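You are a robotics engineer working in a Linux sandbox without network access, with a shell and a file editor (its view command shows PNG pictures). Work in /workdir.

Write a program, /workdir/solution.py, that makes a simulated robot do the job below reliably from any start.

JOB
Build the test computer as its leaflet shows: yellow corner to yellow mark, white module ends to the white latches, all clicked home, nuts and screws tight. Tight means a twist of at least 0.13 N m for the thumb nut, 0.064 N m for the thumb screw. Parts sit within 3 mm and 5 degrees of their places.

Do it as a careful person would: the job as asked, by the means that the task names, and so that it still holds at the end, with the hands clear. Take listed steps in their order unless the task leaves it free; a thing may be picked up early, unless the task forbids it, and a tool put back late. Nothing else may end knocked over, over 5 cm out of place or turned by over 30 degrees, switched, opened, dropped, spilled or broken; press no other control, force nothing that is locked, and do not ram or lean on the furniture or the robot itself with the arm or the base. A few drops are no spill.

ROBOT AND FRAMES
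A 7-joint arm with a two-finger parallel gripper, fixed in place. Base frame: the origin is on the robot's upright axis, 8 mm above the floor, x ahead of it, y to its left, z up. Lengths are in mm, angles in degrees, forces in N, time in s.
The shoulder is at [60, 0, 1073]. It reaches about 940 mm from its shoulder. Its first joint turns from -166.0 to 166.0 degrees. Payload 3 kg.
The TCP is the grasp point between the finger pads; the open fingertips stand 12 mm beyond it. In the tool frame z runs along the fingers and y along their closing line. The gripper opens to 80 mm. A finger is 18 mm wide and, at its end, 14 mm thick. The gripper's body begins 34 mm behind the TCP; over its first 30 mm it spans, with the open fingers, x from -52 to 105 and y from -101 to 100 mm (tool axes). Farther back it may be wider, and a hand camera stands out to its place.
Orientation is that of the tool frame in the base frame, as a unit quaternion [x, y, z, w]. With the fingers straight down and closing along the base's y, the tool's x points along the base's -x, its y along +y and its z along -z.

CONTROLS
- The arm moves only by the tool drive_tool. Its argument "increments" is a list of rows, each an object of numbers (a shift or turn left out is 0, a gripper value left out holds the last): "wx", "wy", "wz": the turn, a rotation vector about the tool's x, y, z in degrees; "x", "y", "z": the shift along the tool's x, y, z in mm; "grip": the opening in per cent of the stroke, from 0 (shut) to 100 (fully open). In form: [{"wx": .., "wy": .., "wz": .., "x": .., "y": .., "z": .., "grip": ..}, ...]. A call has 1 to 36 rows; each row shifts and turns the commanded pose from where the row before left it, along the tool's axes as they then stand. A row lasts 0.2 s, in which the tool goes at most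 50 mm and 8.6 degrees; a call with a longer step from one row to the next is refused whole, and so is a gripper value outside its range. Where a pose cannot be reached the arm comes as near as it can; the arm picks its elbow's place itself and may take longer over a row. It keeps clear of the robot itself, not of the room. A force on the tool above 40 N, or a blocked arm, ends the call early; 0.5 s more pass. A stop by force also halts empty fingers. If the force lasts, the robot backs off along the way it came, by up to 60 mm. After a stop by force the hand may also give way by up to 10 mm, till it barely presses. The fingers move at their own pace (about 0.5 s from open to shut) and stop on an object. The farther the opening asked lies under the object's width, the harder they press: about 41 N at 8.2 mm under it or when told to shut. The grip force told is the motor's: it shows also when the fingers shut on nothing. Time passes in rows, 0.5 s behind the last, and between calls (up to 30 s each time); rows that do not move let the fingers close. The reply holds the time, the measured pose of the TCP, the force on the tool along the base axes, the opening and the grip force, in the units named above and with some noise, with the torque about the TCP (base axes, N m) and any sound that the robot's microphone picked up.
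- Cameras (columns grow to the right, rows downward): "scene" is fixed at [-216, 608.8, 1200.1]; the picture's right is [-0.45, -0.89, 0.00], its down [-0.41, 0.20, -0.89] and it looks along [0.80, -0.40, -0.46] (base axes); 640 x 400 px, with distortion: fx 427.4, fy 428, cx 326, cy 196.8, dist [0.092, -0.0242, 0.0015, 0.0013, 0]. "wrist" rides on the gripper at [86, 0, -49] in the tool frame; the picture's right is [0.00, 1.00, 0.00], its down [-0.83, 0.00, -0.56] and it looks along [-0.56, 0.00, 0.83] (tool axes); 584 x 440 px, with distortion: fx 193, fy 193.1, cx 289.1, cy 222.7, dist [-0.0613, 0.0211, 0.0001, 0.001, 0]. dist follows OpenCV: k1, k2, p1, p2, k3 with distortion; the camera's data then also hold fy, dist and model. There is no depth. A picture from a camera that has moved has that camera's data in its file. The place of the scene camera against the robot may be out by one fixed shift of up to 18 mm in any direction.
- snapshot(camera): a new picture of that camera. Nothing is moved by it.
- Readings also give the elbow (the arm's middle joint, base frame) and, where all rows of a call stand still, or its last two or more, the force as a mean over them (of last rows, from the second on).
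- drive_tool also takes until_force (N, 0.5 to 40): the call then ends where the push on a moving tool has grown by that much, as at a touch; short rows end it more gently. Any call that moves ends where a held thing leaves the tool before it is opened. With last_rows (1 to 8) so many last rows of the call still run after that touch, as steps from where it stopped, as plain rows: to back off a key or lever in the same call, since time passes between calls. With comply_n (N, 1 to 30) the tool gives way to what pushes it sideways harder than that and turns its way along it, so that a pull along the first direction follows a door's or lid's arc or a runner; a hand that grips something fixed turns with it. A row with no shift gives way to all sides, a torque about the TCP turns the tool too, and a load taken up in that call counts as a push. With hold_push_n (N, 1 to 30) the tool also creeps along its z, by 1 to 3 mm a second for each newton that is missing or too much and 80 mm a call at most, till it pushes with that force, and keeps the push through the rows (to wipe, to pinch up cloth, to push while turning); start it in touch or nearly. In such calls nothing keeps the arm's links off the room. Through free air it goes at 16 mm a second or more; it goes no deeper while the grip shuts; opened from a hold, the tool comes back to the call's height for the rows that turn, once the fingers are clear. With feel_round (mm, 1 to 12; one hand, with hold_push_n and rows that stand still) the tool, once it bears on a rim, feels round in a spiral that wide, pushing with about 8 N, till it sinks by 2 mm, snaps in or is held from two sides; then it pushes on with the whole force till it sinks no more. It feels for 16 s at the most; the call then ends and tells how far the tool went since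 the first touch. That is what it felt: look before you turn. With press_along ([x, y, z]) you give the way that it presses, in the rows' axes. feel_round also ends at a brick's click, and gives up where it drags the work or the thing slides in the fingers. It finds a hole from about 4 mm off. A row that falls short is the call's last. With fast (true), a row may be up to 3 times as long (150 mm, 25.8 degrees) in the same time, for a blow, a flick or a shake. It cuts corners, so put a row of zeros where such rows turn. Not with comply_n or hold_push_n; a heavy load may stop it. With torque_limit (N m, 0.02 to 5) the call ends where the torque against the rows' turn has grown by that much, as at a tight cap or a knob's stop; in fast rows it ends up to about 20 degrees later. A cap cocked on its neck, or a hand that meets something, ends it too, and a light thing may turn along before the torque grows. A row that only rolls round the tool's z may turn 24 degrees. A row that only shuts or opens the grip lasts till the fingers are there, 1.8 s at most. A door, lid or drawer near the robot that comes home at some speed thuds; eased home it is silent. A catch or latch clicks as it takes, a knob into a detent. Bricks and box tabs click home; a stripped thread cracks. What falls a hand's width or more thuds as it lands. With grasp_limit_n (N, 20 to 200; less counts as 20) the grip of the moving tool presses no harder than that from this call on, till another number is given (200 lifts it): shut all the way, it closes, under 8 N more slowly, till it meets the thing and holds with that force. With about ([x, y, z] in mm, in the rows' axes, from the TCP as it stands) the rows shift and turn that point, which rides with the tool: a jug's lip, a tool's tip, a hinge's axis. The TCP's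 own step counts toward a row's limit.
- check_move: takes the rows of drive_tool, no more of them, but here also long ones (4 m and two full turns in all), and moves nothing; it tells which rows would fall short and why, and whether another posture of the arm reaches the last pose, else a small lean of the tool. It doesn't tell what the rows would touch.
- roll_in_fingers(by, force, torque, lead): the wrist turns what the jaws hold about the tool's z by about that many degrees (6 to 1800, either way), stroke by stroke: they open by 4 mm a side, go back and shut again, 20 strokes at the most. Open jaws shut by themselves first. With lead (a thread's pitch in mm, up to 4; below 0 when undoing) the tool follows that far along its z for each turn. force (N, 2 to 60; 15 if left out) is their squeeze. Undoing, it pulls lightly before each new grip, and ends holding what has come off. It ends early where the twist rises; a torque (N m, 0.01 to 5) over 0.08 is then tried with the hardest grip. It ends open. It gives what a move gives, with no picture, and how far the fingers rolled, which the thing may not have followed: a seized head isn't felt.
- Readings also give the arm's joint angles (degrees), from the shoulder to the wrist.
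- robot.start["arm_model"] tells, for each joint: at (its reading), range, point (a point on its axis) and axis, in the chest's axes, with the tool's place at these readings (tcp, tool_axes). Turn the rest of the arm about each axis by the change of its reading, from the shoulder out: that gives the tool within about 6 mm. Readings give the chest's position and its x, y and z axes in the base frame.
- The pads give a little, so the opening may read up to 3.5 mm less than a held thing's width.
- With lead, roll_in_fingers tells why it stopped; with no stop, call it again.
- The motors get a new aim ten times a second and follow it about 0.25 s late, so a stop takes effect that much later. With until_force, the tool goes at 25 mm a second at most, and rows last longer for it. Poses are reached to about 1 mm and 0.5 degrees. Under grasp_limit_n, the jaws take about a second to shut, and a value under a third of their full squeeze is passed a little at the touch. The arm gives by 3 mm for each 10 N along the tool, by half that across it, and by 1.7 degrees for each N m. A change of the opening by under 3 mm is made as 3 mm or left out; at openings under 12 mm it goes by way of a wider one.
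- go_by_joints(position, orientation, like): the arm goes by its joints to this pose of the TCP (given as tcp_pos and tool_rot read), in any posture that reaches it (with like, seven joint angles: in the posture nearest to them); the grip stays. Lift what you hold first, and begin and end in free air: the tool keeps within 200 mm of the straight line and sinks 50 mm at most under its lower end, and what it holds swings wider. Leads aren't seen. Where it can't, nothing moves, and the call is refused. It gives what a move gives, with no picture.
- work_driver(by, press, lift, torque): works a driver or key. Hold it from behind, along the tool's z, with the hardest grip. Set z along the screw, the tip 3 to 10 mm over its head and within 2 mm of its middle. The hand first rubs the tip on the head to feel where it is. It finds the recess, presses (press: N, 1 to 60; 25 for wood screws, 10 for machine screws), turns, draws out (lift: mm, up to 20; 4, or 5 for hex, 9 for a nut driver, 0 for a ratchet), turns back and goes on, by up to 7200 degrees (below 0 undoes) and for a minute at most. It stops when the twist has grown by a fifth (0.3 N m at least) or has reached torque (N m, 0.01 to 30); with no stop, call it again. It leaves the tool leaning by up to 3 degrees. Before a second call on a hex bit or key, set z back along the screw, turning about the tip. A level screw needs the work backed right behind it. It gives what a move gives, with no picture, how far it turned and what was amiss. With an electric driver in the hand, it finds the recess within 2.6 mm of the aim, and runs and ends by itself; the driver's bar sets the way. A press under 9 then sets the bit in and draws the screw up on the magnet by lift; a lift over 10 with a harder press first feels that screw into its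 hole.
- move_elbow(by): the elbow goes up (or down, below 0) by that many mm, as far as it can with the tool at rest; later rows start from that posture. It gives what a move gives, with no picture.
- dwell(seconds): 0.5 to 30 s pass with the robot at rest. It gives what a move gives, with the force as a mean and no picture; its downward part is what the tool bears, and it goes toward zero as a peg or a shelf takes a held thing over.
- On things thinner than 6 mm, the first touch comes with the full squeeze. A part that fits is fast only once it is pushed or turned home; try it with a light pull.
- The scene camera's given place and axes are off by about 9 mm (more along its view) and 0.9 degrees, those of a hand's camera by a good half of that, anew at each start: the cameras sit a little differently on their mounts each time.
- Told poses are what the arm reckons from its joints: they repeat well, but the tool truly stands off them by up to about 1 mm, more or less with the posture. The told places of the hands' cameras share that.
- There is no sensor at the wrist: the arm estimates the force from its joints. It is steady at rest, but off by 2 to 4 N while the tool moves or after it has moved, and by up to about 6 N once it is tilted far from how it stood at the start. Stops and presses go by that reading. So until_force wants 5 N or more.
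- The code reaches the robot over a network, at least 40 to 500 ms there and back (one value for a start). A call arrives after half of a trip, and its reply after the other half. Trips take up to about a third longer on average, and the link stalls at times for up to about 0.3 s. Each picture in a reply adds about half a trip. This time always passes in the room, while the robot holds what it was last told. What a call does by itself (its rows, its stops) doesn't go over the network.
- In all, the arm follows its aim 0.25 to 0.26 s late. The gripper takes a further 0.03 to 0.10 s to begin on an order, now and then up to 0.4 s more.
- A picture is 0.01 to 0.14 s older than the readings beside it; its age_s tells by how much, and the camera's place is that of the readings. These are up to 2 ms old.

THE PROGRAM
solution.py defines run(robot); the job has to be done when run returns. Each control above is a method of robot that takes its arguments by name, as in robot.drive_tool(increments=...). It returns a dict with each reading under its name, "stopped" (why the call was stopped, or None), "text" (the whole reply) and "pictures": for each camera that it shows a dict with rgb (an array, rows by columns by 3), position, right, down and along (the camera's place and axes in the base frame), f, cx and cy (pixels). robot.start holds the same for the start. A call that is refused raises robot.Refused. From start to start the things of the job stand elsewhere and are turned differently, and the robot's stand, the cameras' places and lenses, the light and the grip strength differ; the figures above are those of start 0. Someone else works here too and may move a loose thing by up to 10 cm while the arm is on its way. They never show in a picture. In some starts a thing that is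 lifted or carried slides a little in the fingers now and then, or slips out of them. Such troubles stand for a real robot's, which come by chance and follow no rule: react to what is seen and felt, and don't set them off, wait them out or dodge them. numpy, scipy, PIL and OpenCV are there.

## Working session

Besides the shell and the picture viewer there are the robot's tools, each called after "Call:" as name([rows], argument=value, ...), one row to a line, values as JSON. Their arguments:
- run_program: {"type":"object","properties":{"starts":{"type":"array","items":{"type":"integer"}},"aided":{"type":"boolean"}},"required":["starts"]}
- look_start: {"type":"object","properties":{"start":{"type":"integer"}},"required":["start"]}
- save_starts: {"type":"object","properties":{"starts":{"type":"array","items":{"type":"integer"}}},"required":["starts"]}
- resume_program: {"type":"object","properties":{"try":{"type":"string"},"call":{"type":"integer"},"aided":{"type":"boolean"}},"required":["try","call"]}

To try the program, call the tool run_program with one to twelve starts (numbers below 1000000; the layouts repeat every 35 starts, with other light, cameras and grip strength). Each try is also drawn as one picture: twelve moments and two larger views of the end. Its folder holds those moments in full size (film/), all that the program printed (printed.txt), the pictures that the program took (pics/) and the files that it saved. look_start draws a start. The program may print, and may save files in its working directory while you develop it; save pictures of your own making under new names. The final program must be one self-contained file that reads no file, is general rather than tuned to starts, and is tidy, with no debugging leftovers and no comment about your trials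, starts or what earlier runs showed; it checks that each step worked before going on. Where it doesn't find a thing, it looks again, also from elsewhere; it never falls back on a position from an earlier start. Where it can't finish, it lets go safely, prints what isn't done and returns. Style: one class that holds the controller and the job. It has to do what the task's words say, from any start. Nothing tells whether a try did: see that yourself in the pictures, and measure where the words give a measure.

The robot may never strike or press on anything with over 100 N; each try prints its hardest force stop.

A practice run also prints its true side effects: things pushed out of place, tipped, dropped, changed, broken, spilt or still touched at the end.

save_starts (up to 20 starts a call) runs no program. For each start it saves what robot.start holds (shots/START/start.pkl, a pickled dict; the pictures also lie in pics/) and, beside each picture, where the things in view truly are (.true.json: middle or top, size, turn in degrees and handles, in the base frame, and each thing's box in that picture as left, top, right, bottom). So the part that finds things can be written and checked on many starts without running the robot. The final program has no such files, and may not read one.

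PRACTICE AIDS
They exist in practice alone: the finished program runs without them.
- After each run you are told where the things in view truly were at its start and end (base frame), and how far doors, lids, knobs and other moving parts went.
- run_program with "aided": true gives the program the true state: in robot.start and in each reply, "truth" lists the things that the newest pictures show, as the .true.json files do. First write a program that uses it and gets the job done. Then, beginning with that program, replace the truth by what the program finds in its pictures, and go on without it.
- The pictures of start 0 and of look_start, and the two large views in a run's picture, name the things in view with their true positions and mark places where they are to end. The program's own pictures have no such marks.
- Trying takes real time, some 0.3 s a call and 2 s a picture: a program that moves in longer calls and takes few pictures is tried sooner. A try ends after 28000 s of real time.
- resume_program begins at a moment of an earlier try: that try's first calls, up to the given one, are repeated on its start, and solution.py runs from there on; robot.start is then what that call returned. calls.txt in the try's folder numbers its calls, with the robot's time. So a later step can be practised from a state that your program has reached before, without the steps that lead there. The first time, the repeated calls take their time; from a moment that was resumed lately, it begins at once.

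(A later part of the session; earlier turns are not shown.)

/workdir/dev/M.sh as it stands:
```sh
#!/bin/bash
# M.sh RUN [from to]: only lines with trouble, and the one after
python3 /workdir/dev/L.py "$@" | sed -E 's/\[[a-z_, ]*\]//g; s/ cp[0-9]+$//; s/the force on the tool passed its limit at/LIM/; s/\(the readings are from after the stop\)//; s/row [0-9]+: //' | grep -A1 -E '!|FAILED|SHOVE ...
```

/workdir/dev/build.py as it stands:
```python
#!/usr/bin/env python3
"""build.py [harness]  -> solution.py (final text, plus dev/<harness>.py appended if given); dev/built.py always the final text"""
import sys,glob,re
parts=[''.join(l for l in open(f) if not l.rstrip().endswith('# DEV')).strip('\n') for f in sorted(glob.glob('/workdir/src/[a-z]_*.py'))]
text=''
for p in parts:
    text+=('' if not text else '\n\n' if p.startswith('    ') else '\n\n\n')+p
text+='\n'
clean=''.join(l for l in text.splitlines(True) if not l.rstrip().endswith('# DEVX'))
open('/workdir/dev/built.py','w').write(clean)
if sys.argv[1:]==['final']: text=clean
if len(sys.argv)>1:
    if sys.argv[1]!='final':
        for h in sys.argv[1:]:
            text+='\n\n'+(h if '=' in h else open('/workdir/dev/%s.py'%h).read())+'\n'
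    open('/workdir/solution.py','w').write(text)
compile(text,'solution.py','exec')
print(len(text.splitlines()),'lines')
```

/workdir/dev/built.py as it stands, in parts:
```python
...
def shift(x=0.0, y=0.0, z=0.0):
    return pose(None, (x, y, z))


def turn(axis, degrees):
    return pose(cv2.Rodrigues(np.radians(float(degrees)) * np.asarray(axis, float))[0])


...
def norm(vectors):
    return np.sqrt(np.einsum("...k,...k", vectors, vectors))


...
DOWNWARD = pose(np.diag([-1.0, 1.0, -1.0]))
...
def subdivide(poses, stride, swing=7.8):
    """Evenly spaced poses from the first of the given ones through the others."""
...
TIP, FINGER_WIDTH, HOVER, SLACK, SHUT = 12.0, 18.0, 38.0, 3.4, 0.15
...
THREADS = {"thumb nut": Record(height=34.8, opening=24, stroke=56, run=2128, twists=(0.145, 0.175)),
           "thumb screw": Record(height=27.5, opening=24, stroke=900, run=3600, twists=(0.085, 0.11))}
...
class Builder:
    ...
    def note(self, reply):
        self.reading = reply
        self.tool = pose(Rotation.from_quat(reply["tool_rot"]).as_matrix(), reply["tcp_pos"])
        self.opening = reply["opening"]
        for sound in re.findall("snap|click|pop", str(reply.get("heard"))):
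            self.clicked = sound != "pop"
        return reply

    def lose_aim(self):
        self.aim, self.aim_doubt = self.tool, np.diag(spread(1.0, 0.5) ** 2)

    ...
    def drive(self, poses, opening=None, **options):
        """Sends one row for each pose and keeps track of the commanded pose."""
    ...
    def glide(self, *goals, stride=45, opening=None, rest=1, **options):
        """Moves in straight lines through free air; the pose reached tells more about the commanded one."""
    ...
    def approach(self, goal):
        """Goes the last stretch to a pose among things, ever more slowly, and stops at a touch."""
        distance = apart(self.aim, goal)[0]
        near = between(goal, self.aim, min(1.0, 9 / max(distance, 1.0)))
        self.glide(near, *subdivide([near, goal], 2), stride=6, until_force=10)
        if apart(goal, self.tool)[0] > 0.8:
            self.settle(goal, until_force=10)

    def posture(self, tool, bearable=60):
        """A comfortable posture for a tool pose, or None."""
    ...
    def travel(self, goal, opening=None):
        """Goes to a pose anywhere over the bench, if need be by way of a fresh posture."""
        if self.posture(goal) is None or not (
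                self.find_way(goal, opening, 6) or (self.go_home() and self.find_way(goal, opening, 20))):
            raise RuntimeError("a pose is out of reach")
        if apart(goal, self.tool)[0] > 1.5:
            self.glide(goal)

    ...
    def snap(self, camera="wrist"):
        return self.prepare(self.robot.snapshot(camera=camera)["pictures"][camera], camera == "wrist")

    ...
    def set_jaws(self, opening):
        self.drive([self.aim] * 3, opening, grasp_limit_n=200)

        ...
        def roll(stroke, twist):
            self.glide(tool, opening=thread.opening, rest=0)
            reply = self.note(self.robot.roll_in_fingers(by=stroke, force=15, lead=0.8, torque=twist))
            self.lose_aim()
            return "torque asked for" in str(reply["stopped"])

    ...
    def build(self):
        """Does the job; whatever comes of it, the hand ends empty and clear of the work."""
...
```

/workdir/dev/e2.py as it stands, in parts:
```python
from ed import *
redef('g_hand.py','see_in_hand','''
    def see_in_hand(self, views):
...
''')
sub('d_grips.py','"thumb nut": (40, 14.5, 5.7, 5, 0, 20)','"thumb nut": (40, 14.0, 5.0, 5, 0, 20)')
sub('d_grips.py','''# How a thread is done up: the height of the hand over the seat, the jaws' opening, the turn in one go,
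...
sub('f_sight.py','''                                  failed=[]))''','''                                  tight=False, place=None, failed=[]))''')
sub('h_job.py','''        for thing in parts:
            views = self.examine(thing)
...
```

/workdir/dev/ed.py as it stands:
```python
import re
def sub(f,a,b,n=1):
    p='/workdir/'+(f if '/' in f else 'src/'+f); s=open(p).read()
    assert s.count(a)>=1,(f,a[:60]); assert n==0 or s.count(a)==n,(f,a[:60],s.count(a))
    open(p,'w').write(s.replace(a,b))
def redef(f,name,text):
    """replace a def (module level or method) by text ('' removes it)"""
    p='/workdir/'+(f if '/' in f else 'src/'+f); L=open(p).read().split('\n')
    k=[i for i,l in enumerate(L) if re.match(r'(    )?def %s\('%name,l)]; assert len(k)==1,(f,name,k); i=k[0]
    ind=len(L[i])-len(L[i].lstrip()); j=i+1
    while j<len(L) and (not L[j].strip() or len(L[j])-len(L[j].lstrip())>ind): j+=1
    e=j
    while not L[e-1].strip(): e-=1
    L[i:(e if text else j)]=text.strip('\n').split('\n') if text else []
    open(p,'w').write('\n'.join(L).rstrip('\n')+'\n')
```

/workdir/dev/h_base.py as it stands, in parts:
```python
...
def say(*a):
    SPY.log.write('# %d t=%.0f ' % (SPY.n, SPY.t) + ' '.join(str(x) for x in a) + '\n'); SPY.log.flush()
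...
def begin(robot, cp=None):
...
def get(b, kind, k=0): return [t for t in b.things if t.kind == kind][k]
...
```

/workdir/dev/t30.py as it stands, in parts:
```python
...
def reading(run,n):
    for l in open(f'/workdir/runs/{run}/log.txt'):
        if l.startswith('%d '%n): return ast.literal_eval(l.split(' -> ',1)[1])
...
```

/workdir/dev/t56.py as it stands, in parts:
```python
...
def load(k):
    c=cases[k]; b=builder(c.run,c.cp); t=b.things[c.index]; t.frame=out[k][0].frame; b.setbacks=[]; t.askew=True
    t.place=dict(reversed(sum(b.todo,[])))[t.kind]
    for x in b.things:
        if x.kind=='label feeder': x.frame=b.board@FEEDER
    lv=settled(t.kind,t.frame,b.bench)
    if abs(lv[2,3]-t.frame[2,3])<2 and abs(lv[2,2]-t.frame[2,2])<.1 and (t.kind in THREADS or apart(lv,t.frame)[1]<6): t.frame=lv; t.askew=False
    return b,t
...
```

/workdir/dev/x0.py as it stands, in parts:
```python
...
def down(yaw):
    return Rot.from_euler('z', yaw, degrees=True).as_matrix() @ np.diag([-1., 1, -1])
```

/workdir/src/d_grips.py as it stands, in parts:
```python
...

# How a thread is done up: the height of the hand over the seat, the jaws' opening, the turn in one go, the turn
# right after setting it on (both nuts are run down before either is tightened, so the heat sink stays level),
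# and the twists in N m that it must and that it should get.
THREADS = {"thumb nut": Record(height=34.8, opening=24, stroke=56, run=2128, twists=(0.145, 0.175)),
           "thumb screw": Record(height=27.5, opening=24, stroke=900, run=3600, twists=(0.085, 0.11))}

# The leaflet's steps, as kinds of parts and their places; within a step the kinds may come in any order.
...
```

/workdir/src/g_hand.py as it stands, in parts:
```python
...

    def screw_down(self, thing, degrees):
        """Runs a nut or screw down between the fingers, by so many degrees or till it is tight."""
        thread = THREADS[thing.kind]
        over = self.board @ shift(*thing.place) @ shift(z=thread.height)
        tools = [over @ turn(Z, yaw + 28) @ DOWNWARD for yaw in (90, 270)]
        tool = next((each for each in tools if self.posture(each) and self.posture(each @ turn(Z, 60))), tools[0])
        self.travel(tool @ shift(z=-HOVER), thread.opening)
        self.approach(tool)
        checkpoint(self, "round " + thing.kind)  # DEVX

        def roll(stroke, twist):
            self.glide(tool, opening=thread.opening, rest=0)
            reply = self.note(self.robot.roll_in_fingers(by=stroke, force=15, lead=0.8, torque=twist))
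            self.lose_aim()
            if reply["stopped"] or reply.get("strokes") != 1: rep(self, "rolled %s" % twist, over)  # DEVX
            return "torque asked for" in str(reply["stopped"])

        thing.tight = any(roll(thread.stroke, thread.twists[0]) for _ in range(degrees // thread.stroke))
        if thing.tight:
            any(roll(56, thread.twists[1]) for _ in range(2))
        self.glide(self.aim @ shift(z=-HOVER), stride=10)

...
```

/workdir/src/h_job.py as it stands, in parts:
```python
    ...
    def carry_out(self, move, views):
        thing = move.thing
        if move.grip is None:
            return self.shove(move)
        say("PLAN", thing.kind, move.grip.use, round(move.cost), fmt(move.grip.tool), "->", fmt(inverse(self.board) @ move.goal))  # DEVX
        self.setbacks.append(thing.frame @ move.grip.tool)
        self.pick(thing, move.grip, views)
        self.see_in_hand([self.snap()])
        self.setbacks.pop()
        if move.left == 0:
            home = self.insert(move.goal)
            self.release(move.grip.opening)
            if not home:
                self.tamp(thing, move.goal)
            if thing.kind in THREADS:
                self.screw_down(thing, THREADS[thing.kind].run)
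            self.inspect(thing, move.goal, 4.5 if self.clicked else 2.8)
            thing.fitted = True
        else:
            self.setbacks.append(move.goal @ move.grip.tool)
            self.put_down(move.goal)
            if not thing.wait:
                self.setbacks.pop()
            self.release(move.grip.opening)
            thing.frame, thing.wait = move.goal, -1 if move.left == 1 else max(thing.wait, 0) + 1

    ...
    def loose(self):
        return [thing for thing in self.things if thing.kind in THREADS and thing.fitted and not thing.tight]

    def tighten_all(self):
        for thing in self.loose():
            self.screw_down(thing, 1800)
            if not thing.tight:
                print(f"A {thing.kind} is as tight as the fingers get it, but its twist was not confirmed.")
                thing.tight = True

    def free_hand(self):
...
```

```bash
cd /workdir
python3 - <<'E'
import glob,re,numpy as np
o=[]
for d in glob.glob('/workdir/runs/04[01458]_start*'):
    v=[float(m) for m in re.findall(r'closed [\d.]+ want (?:17\.7|17\.6|56) ([\d.]+)',open(d+'/log.txt').read())]
    o.append((round(float(np.median(v)),1),d.split('start')[1]))
print(sorted(o))
E
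```

```text
[(26.9, '223'), (27.0, '193'), (27.2, '188'), (27.7, '149'), (27.8, '160'), (28.2, '181'), (28.8, '152'), (30.0, '275'), (30.1, '186'), (30.1, '191'), (30.2, '161'), (30.8, '144'), (30.9, '166'), (30.9, '277'), (31.8, '247'), (31.9, '165'), (31.9, '171'), (32.9, '175'), (33.0, '205'), (33.2, '173'), (33.2, '174'), (33.2, '183'), (33.2, '194'), (33.2, '249'), (33.8, '163'), (34.1, '271'), (34.2, '147'), (34.5, '268'), (34.7, '178'), (35.0, '190'), (35.1, '141'), (35.1, '202'), (35.2, '169'), (35.2, '245'), (35.9, '279'), (37.1, '154'), (38.9, '203'), (39.0, '157'), (40.0, '142'), (40.1, '252'), (41.8, '199'), (41.9, '150'), (42.0, '180'), (42.2, '196'), (43.2, '207'), (44.9, '197'), (44.9, '206'), (45.0, '259')]
```

```bash
cd /workdir; cat > dev/h_twist.py <<'E'
def run(robot):
    b = begin(robot)
    b.todo = b.todo[:3] + [b.todo[5][1:], b.todo[6][1:]]
    plain = b.screw_down; seen = []
    def screw_down(thing, degrees):
        if degrees == 2128: return plain(thing, degrees)
        thread = THREADS[thing.kind]; nut = 'nut' in thing.kind
        over = b.board @ shift(*thing.place) @ shift(z=thread.height)
        tools = [over @ turn(Z, yaw + 28) @ DOWNWARD for yaw in (90, 270)]
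        tool = next((each for each in tools if b.posture(each) and b.posture(each @ turn(Z, 60))), tools[0])
        b.travel(tool @ shift(z=-HOVER), thread.opening); b.approach(tool)
        def yaw():
            b.snap(); T = [x for x in SPY.truth if x['name'] == thing.kind]
            if not T: return None
            x = min(T, key=lambda x: norm(over[:3, 3] - x['centre']))
            return x['yaw'], x['centre']
        def roll(stroke, force, twist):
            b.glide(tool, opening=thread.opening, rest=0)
            r = b.note(b.robot.roll_in_fingers(by=stroke, force=force, lead=0.8, torque=twist)); b.lose_aim()
            say('TW', force, twist, r.get('fingers rolled'), r.get('strokes'), r['stopped'], r.get('heard'), yaw())
            return "torque asked for" in str(r["stopped"])
        say('TW begin', thing.kind, yaw())
        any(roll(thread.stroke, 15, thread.twists[0]) for _ in range(20))
        if thing.kind not in seen:
            for force in (15, 15, 20, 20, 26, 26, 33, 33, 60, 60): roll(56, force, 1.0)
        else:
            for twist in (1.0,) * 3 + (0.2 if nut else 0.13,) * 4: roll(56, 36 if nut else 26, twist)
        seen.append(thing.kind)
        for _ in range(2):
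            b.glide(tool, opening=thread.opening); b.set_jaws(0)
            b.drive(subdivide([b.aim, tool @ turn(Z, 50)], 5, 2.5)); h = b.reading.get('heard'), b.reading['grip_force']
            b.set_jaws(24); say('TW own', h, yaw())
        thing.tight = True
        b.glide(b.aim @ shift(z=-HOVER), stride=10)
    b.screw_down = screw_down
    b.build()
E
python3 dev/build.py h_base h_twist
```

```text
2523 lines
```

Call:
run_program(starts=[223,197], aided=true)

```text
start 223: the program ran to its end; ended at 1579 s after 669 calls; force stops 0; side effects: none; picture: runs/051_start223/film.png
truly, at the start (base frame, mm): processor middle [614.0, -59.0, 745.0], turned -80.0 degrees; heat sink middle [858.0, -47.0, 751.0], turned -59.0 degrees; thumb nut middle [758.0, -117.0, 739.0], turned -115.0 degrees; thumb nut middle [858.0, 157.0, 739.0], turned 102.0 degrees; cooler fan middle [794.0, -177.0, 738.0], turned 149.0 degrees; long memory module middle [717.0, 64.0, 755.0], turned -54.0 degrees; long memory module middle [732.0, 43.0, 755.0], turned -54.0 degrees; long memory module middle [747.0, 22.0, 755.0], turned -54.0 degrees; long memory module middle [763.0, 1.0, 755.0], turned -54.0 degrees; graphics card middle [500.0, 480.0, 771.0], turned -55.0 degrees; network card middle [483.0, 523.0, 771.0], turned -55.0 degrees; sound card middle [588.0, 665.0, 736.0], turned 135.0 degrees; thumb screw middle [364.0, 443.0, 737.0], turned 153.0 degrees; thumb screw middle [418.0, 157.0, 737.0], turned -97.0 degrees; thumb screw middle [407.0, 368.0, 737.0], turned -26.0 degrees; boot stick middle [663.0, -104.0, 758.0], turned -52.0 degrees
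truly, at the end (base frame, mm): heat sink middle [591.0, 180.0, 780.0], turned -55.0 degrees; thumb nut middle [548.0, 151.0, 782.0], turned 116.0 degrees; thumb nut middle [632.0, 211.0, 782.0], turned 52.0 degrees; cooler fan middle [794.0, -177.0, 738.0], turned 149.0 degrees; long memory module middle [717.0, 64.0, 755.0], turned -54.0 degrees; long memory module middle [732.0, 43.0, 755.0], turned -54.0 degrees; long memory module middle [747.0, 22.0, 755.0], turned -54.0 degrees; long memory module middle [763.0, 1.0, 755.0], turned -54.0 degrees; graphics card middle [575.0, 312.0, 790.0], turned -55.0 degrees; network card middle [563.0, 349.0, 790.0], turned -54.0 degrees; sound card middle [588.0, 665.0, 736.0], turned 135.0 degrees; thumb screw middle [364.0, 443.0, 737.0], turned 153.0 degrees; thumb screw middle [418.0, 157.0, 737.0], turned -97.0 degrees; thumb screw middle [407.0, 368.0, 737.0], turned -26.0 degrees; boot stick middle [663.0, -104.0, 758.0], turned -52.0 degrees; pink screw stand middle [329.0, 418.0, 736.0], turned -55.0 degrees
Not finished (generator raised StopIteration). Still to do: fit a thumb screw, fit a thumb screw.

start 197: the program ran to its end; ended at 1658 s after 699 calls; force stops 0; side effects: none; picture: runs/051_start197/film.png
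truly, at the start (base frame, mm): processor middle [570.0, 193.0, 765.0], turned -61.0 degrees; heat sink middle [809.0, 273.0, 770.0], turned 80.0 degrees; thumb nut middle [695.0, 190.0, 758.0], turned -93.0 degrees; thumb nut middle [433.0, 227.0, 758.0], turned -43.0 degrees; cooler fan middle [770.0, 165.0, 757.0], turned 159.0 degrees; long memory module middle [645.0, 376.0, 774.0], turned -37.0 degrees; long memory module middle [666.0, 361.0, 774.0], turned -37.0 degrees; long memory module middle [687.0, 345.0, 774.0], turned -37.0 degrees; long memory module middle [707.0, 329.0, 774.0], turned -37.0 degrees; graphics card middle [272.0, 655.0, 790.0], turned -17.0 degrees; network card middle [233.0, 679.0, 790.0], turned -17.0 degrees; sound card middle [188.0, 687.0, 790.0], turned -17.0 degrees; thumb screw middle [217.0, 535.0, 756.0], turned 152.0 degrees; thumb screw middle [285.0, 544.0, 756.0], turned 147.0 degrees; thumb screw middle [345.0, 641.0, 756.0], turned -127.0 degrees; boot stick middle [650.0, 139.0, 777.0], turned -59.0 degrees
truly, at the end (base frame, mm): heat sink middle [476.0, 389.0, 800.0], turned -35.0 degrees; thumb nut middle [447.0, 346.0, 801.0], turned -154.0 degrees; thumb nut middle [507.0, 431.0, 801.0], turned -59.0 degrees; cooler fan middle [770.0, 165.0, 757.0], turned 159.0 degrees; long memory module middle [645.0, 376.0, 774.0], turned -37.0 degrees; long memory module middle [666.0, 361.0, 774.0], turned -37.0 degrees; long memory module middle [687.0, 345.0, 774.0], turned -37.0 degrees; long memory module middle [707.0, 329.0, 774.0], turned -37.0 degrees; graphics card middle [419.0, 508.0, 809.0], turned -35.0 degrees; network card middle [395.0, 539.0, 809.0], turned -35.0 degrees; sound card middle [188.0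, 687.0, 790.0], turned -17.0 degrees; thumb screw middle [217.0, 535.0, 756.0], turned 152.0 degrees; thumb screw middle [285.0, 544.0, 756.0], turned 147.0 degrees; thumb screw middle [345.0, 641.0, 756.0], turned -127.0 degrees; boot stick middle [650.0, 139.0, 777.0], turned -59.0 degrees; pink screw stand middle [152.0, 527.0, 755.0], turned -35.0 degrees
Not finished (generator raised StopIteration). Still to do: fit a thumb screw, fit a thumb screw.
```

```bash
cd /workdir; for d in runs/051_*; do echo $d; grep -h " TW " $d/log.txt | cut -d' ' -f5- | sed 's/the twist at the wrist rose to the torque asked for/STOP/; s/None/-/g; s/\.0\b//g' | cut -c1-160; done
```

```text
runs/051_start197
begin thumb nut (79, [507, 431, 801])
15 0.145 56 1 - - (24, [507, 431, 801])
15 0.145 20 2 STOP - (6, [507, 431, 801])
15 1 56 1 - - (-2, [507, 431, 801])
15 1 56 1 - - (-3, [507, 431, 801])
20 1 56 1 - - (-4, [507, 431, 801])
20 1 56 1 - - (-8, [507, 431, 801])
26 1 56 1 - - (-18, [507, 431, 801])
26 1 56 1 - - (-21, [507, 431, 801])
33 1 56 1 - - (-24, [507, 431, 801])
33 1 56 1 - - (-26, [507, 431, 801])
60 1 56 1 - - (-47, [507, 431, 801])
60 1 56 1 - - (-54, [507, 431, 801])
own (-, 44.8) (-57, [507, 431, 801])
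own (-, 44.7) (-60, [507, 431, 801])
begin thumb nut (-109, [447, 346, 801])
15 0.145 56 1 - - (-111, [447, 346, 801])
15 0.145 2 2 STOP - (-112, [447, 346, 801])
36 1 56 1 - - (-131, [447, 346, 801])
36 1 56 1 - - (-133, [447, 346, 801])
36 1 56 1 - - (-136, [447, 346, 801])
36 0.2 22 2 STOP - (-138, [447, 346, 801])
36 0.2 29 2 STOP - (-139, [447, 346, 801])
36 0.2 1 2 STOP - (-139, [447, 346, 801])
36 0.2 1 2 STOP - (-140, [447, 346, 801])
own (-, 45) (-151, [447, 346, 801])
own (-, 45.4) (-154, [447, 346, 801])
runs/051_start223
begin thumb nut (-123, [548, 151, 782])
15 0.145 56 1 - - (-180, [548, 151, 782])
15 0.145 30 2 STOP - (159, [548, 151, 782])
15 1 56 1 - - (147, [548, 151, 782])
15 1 56 1 - - (145, [548, 151, 782])
20 1 56 1 - - (144, [548, 151, 782])
20 1 56 1 - - (143, [548, 151, 782])
26 1 56 1 - - (126, [548, 151, 782])
26 1 56 1 - - (124, [548, 151, 782])
33 1 56 1 - - (123, [548, 151, 782])
33 1 56 1 - - (122, [548, 151, 782])
60 1 56 1 - - (121, [548, 151, 782])
60 1 56 1 - - (119, [548, 151, 782])
own (-, 26.7) (118, [548, 151, 782])
own (-, 27.3) (116, [548, 151, 782])
begin thumb nut (91, [633, 211, 782])
15 0.145 56 2 - - (87, [633, 211, 782])
15 0.145 20 2 STOP - (86, [633, 211, 782])
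36 1 56 1 - - (63, [633, 211, 782])
36 1 56 1 - - (61, [633, 211, 782])
36 1 56 1 - - (59, [633, 211, 782])
36 0.2 56 1 - - (58, [633, 211, 782])
36 0.2 56 1 - - (57, [633, 211, 782])
36 0.2 20 2 STOP - (56, [632, 211, 782])
36 0.2 56 2 - - (55, [632, 211, 782])
own (-, 27.2) (54, [632, 211, 782])
own (-, 26.9) (52, [632, 211, 782])
```

```bash
cd /workdir; python3 - <<'E'
s=open('dev/h_twist.py').read()
s=s.replace("b.todo = b.todo[:3] + [b.todo[5][1:], b.todo[6][1:]]","""b.todo = [b.todo[5][1:], b.todo[6][1:]]
    ready = b.get_ready
    def get_ready():
        ready(); t = get(b, 'thumb screw', 2); t.fitted = t.tight = True
    b.get_ready = get_ready""")
open('dev/h_twist.py','w').write(s)
E
python3 dev/build.py h_base h_twist
```

```text
2527 lines
```

Call:
run_program(starts=[223,197], aided=true)

```text
start 223: the program ran to its end; ended at 1069 s after 448 calls; force stops 0; side effects: none; picture: runs/052_start223/film.png
truly, at the start (base frame, mm): processor middle [614.0, -59.0, 745.0], turned -80.0 degrees; heat sink middle [858.0, -47.0, 751.0], turned -59.0 degrees; thumb nut middle [758.0, -117.0, 739.0], turned -115.0 degrees; thumb nut middle [858.0, 157.0, 739.0], turned 102.0 degrees; cooler fan middle [794.0, -177.0, 738.0], turned 149.0 degrees; long memory module middle [717.0, 64.0, 755.0], turned -54.0 degrees; long memory module middle [732.0, 43.0, 755.0], turned -54.0 degrees; long memory module middle [747.0, 22.0, 755.0], turned -54.0 degrees; long memory module middle [763.0, 1.0, 755.0], turned -54.0 degrees; graphics card middle [500.0, 480.0, 771.0], turned -55.0 degrees; network card middle [483.0, 523.0, 771.0], turned -55.0 degrees; sound card middle [588.0, 665.0, 736.0], turned 135.0 degrees; thumb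 screw middle [364.0, 443.0, 737.0], turned 153.0 degrees; thumb screw middle [418.0, 157.0, 737.0], turned -97.0 degrees; thumb screw middle [407.0, 368.0, 737.0], turned -26.0 degrees; boot stick middle [663.0, -104.0, 758.0], turned -52.0 degrees
truly, at the end (base frame, mm): processor middle [614.0, -59.0, 745.0], turned -80.0 degrees; heat sink middle [858.0, -47.0, 751.0], turned -59.0 degrees; thumb nut middle [758.0, -117.0, 739.0], turned -115.0 degrees; thumb nut middle [858.0, 157.0, 739.0], turned 102.0 degrees; cooler fan middle [794.0, -177.0, 738.0], turned 149.0 degrees; long memory module middle [717.0, 64.0, 755.0], turned -54.0 degrees; long memory module middle [732.0, 43.0, 755.0], turned -54.0 degrees; long memory module middle [747.0, 22.0, 755.0], turned -54.0 degrees; long memory module middle [763.0, 1.0, 755.0], turned -54.0 degrees; graphics card middle [575.0, 312.0, 790.0], turned -54.0 degrees; network card middle [563.0, 349.0, 790.0], turned -54.0 degrees; sound card middle [588.0, 665.0, 736.0], turned 135.0 degrees; thumb screw middle [364.0, 443.0, 737.0], turned 153.0 degrees; thumb screw middle [615.0, 387.0, 829.0], turned -69.0 degrees; thumb screw middle [639.0, 354.0, 829.0], turned 5.0 degrees; boot stick middle [663.0, -104.0, 758.0], turned -52.0 degrees

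start 197: the program ran to its end; ended at 1101 s after 432 calls; force stops 0; side effects: none; picture: runs/052_start197/film.png
truly, at the start (base frame, mm): processor middle [570.0, 193.0, 765.0], turned -61.0 degrees; heat sink middle [809.0, 273.0, 770.0], turned 80.0 degrees; thumb nut middle [695.0, 190.0, 758.0], turned -93.0 degrees; thumb nut middle [433.0, 227.0, 758.0], turned -43.0 degrees; cooler fan middle [770.0, 165.0, 757.0], turned 159.0 degrees; long memory module middle [645.0, 376.0, 774.0], turned -37.0 degrees; long memory module middle [666.0, 361.0, 774.0], turned -37.0 degrees; long memory module middle [687.0, 345.0, 774.0], turned -37.0 degrees; long memory module middle [707.0, 329.0, 774.0], turned -37.0 degrees; graphics card middle [272.0, 655.0, 790.0], turned -17.0 degrees; network card middle [233.0, 679.0, 790.0], turned -17.0 degrees; sound card middle [188.0, 687.0, 790.0], turned -17.0 degrees; thumb screw middle [217.0, 535.0, 756.0], turned 152.0 degrees; thumb screw middle [285.0, 544.0, 756.0], turned 147.0 degrees; thumb screw middle [345.0, 641.0, 756.0], turned -127.0 degrees; boot stick middle [650.0, 139.0, 777.0], turned -59.0 degrees
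truly, at the end (base frame, mm): processor middle [570.0, 193.0, 765.0], turned -61.0 degrees; heat sink middle [809.0, 273.0, 770.0], turned 80.0 degrees; thumb nut middle [695.0, 190.0, 758.0], turned -93.0 degrees; thumb nut middle [433.0, 227.0, 758.0], turned -43.0 degrees; cooler fan middle [770.0, 165.0, 757.0], turned 159.0 degrees; long memory module middle [645.0, 376.0, 774.0], turned -37.0 degrees; long memory module middle [666.0, 361.0, 774.0], turned -37.0 degrees; long memory module middle [687.0, 345.0, 774.0], turned -37.0 degrees; long memory module middle [707.0, 329.0, 774.0], turned -37.0 degrees; graphics card middle [419.0, 508.0, 809.0], turned -35.0 degrees; network card middle [395.0, 539.0, 809.0], turned -35.0 degrees; sound card middle [188.0, 687.0, 790.0], turned -17.0 degrees; thumb screw middle [432.0, 591.0, 848.0], turned -5.0 degrees; thumb screw middle [285.0, 544.0, 756.0], turned 147.0 degrees; thumb screw middle [465.0, 568.0, 848.0], turned -30.0 degrees; boot stick middle [650.0, 139.0, 777.0], turned -59.0 degrees
```

```bash
cd /workdir; for d in runs/052_*; do echo $d; grep -h " TW " $d/log.txt | cut -d' ' -f5- | sed 's/the twist at the wrist rose to the torque asked for/STOP/; s/None/-/g; s/\.0\b//g; s/, \[[0-9]*, [0-9]*,//; s/[]()]//g' | cut -c1-160 | tr '\n' ';'; echo; done
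```

```text
runs/052_start197
begin thumb screw -4 853;15 0.085 900 7 - - 178 851;15 0.085 900 7 - - 6 849;15 0.085 359 5 STOP - 5 848;15 1 56 1 - - -5 848;15 1 56 1 - - -5 848;20 1 56 1 - - -5 848;20 1 56 1 - - -5 848;26 1 56 1 - - -5 848;26 1 56 1 - - -5 848;33 1 56 1 - - -5 848;33 1 56 1 - - -5 848;60 1 56 1 - - -5 848;60 1 56 1 - - -5 848;own -, 44.8 -5 848;own -, 44.6 -5 848;begin thumb screw -30 853;15 0.085 900 7 - - 157 851;15 0.085 900 7 - - -23 849;15 0.085 334 5 STOP - -23 848;26 1 56 1 - - -30 848;26 1 56 1 - - -30 848;26 1 56 1 - - -30 848;26 0.13 2 2 STOP - -30 848;26 0.13 2 2 STOP - -30 848;26 0.13 10 2 STOP - -30 848;26 0.13 2 2 STOP - -30 848;own -, 44.9 -30 848;own -, 44.7 -30 848;
runs/052_start223
begin thumb screw -69 834;15 0.085 900 7 - - 108 832;15 0.085 900 7 - - -73 830;15 0.085 335 5 STOP - -60 829;15 1 56 1 - - -69 829;15 1 56 1 - - -69 829;20 1 56 1 - - -69 829;20 1 56 1 - - -69 829;26 1 56 1 - - -69 829;26 1 56 1 - - -69 829;33 1 56 1 - - -69 829;33 1 56 1 - - -69 829;60 1 56 1 - - -69 829;60 1 56 1 - - -69 829;own -, 27.1 -69 829;own -, 27.2 -69 829;begin thumb screw 7 834;15 0.085 900 7 - - -172 832;15 0.085 900 7 - - 9 830;15 0.085 344 5 STOP - 18 829;26 1 56 1 - - 5 829;26 1 56 1 - - 5 829;26 1 56 1 - - 5 829;26 0.13 2 2 STOP - 6 829;26 0.13 2 2 STOP - 6 829;26 0.13 2 2 STOP - 5 829;26 0.13 2 2 STOP - 6 829;own -, 27 5 829;own -, 27.3 5 829;
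```

```bash
cd /workdir/dev; export OMP_NUM_THREADS=1 OPENBLAS_NUM_THREADS=1
cat > e4.py <<'E'
from ed import *
sub('d_grips.py','''# How a thread is done up: the height of the hand over the seat, the jaws' opening, the turn in one go, the turn
# right after setting it on (both nuts are run down before either is tightened, so the heat sink stays level),
# and the twists in N m that it must and that it should get.
THREADS = {"thumb nut": Record(height=34.8, opening=24, stroke=56, run=2128, twists=(0.145, 0.175)),
           "thumb screw": Record(height=27.5, opening=24, stroke=900, run=3600, twists=(0.085, 0.11))}
''','''# How a thread is done up: the height of the hand over the seat, the jaws' opening, the turn in one go, the turn
# that runs it down, the twists in N m at which it is snug and tight, and the squeeze in N that tightens it.
THREADS = {"thumb nut": Record(height=34.8, opening=24, stroke=56, run=2128, snug=0.145, tight=0.16, squeeze=38),
           "thumb screw": Record(height=27.5, opening=24, stroke=900, run=3600, snug=0.085, tight=0.12, squeeze=32)}
''')
sub('g_hand.py','''    def screw_down(self, thing, degrees):
        """Runs a nut or screw down between the fingers, by so many degrees or till it is tight."""
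''','''    def screw_down(self, thing):
        """Runs a nut or screw down between the fingers, or tightens one that is down.

        The twist that the wrist tells is rough, so tightening ends with strokes that go on till the fingers slip.
        """
''')
sub('g_hand.py','''        def roll(stroke, twist):''','''        def roll(stroke, squeeze, twist):''')
sub('g_hand.py','''by=stroke, force=15,''','''by=stroke, force=squeeze,''')
sub('g_hand.py','''            if reply["stopped"] or reply.get("strokes") != 1:''','''            if reply["stopped"] or reply.get("strokes") != 1 or squeeze > 15:''')
sub('g_hand.py','''        thing.tight = any(roll(thread.stroke, thread.twists[0]) for _ in range(degrees // thread.stroke))
        if thing.tight:
            any(roll(56, thread.twists[1]) for _ in range(2))
''','''        if thing.fitted:
            tight = any(roll(56, thread.squeeze, thread.tight) for _ in range(36))
            for _ in range(2):
                roll(56, thread.squeeze, 1.0)
            thing.tight = tight
        else:
            any(roll(thread.stroke, 15, thread.snug) for _ in range(thread.run // thread.stroke))
''')
sub('h_job.py','''self.screw_down(thing, THREADS[thing.kind].run)''','''self.screw_down(thing)''')
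sub('h_job.py','''        for thing in self.loose():
            self.screw_down(thing, 1800)
            if not thing.tight:
                print(f"A {thing.kind} is as tight as the fingers get it, but its twist was not confirmed.")
                thing.tight = True
''','''        """Tightens what has been run down, and the first once more, as the others shift its load."""
        for thing in self.loose() + self.loose()[:1]:
            self.screw_down(thing)
        for thing in self.loose():
            print(f"A {thing.kind} is as tight as the fingers get it, but its twist was not confirmed.")
            thing.tight = True
''')
E
python3 e4.py; cd ..; python3 dev/build.py h_base h_full
cat > dev/T.sh <<'E'
#!/bin/bash
# T.sh RUNNO: printed text, troubles and thread endings of a batch
for d in /workdir/runs/$1_*; do r=$(basename $d); echo "== $r: $(head -3 $d/printed.txt) $(grep -c -i crack $d/log.txt) cracks; $(grep -E '^# .*rolled (0.16|0.12|1.0) ' $d/log.txt | awk '{printf "%s", ($5=="1.0"?"f":(/torque asked/?"S":"."))}')"; W=${W:-200} bash /workdir/dev/M.sh $r; grep -E "DEAD|GO HOME|AFRESH" $d/log.txt | cut -c1-160; done
E
```

```text
2496 lines
```

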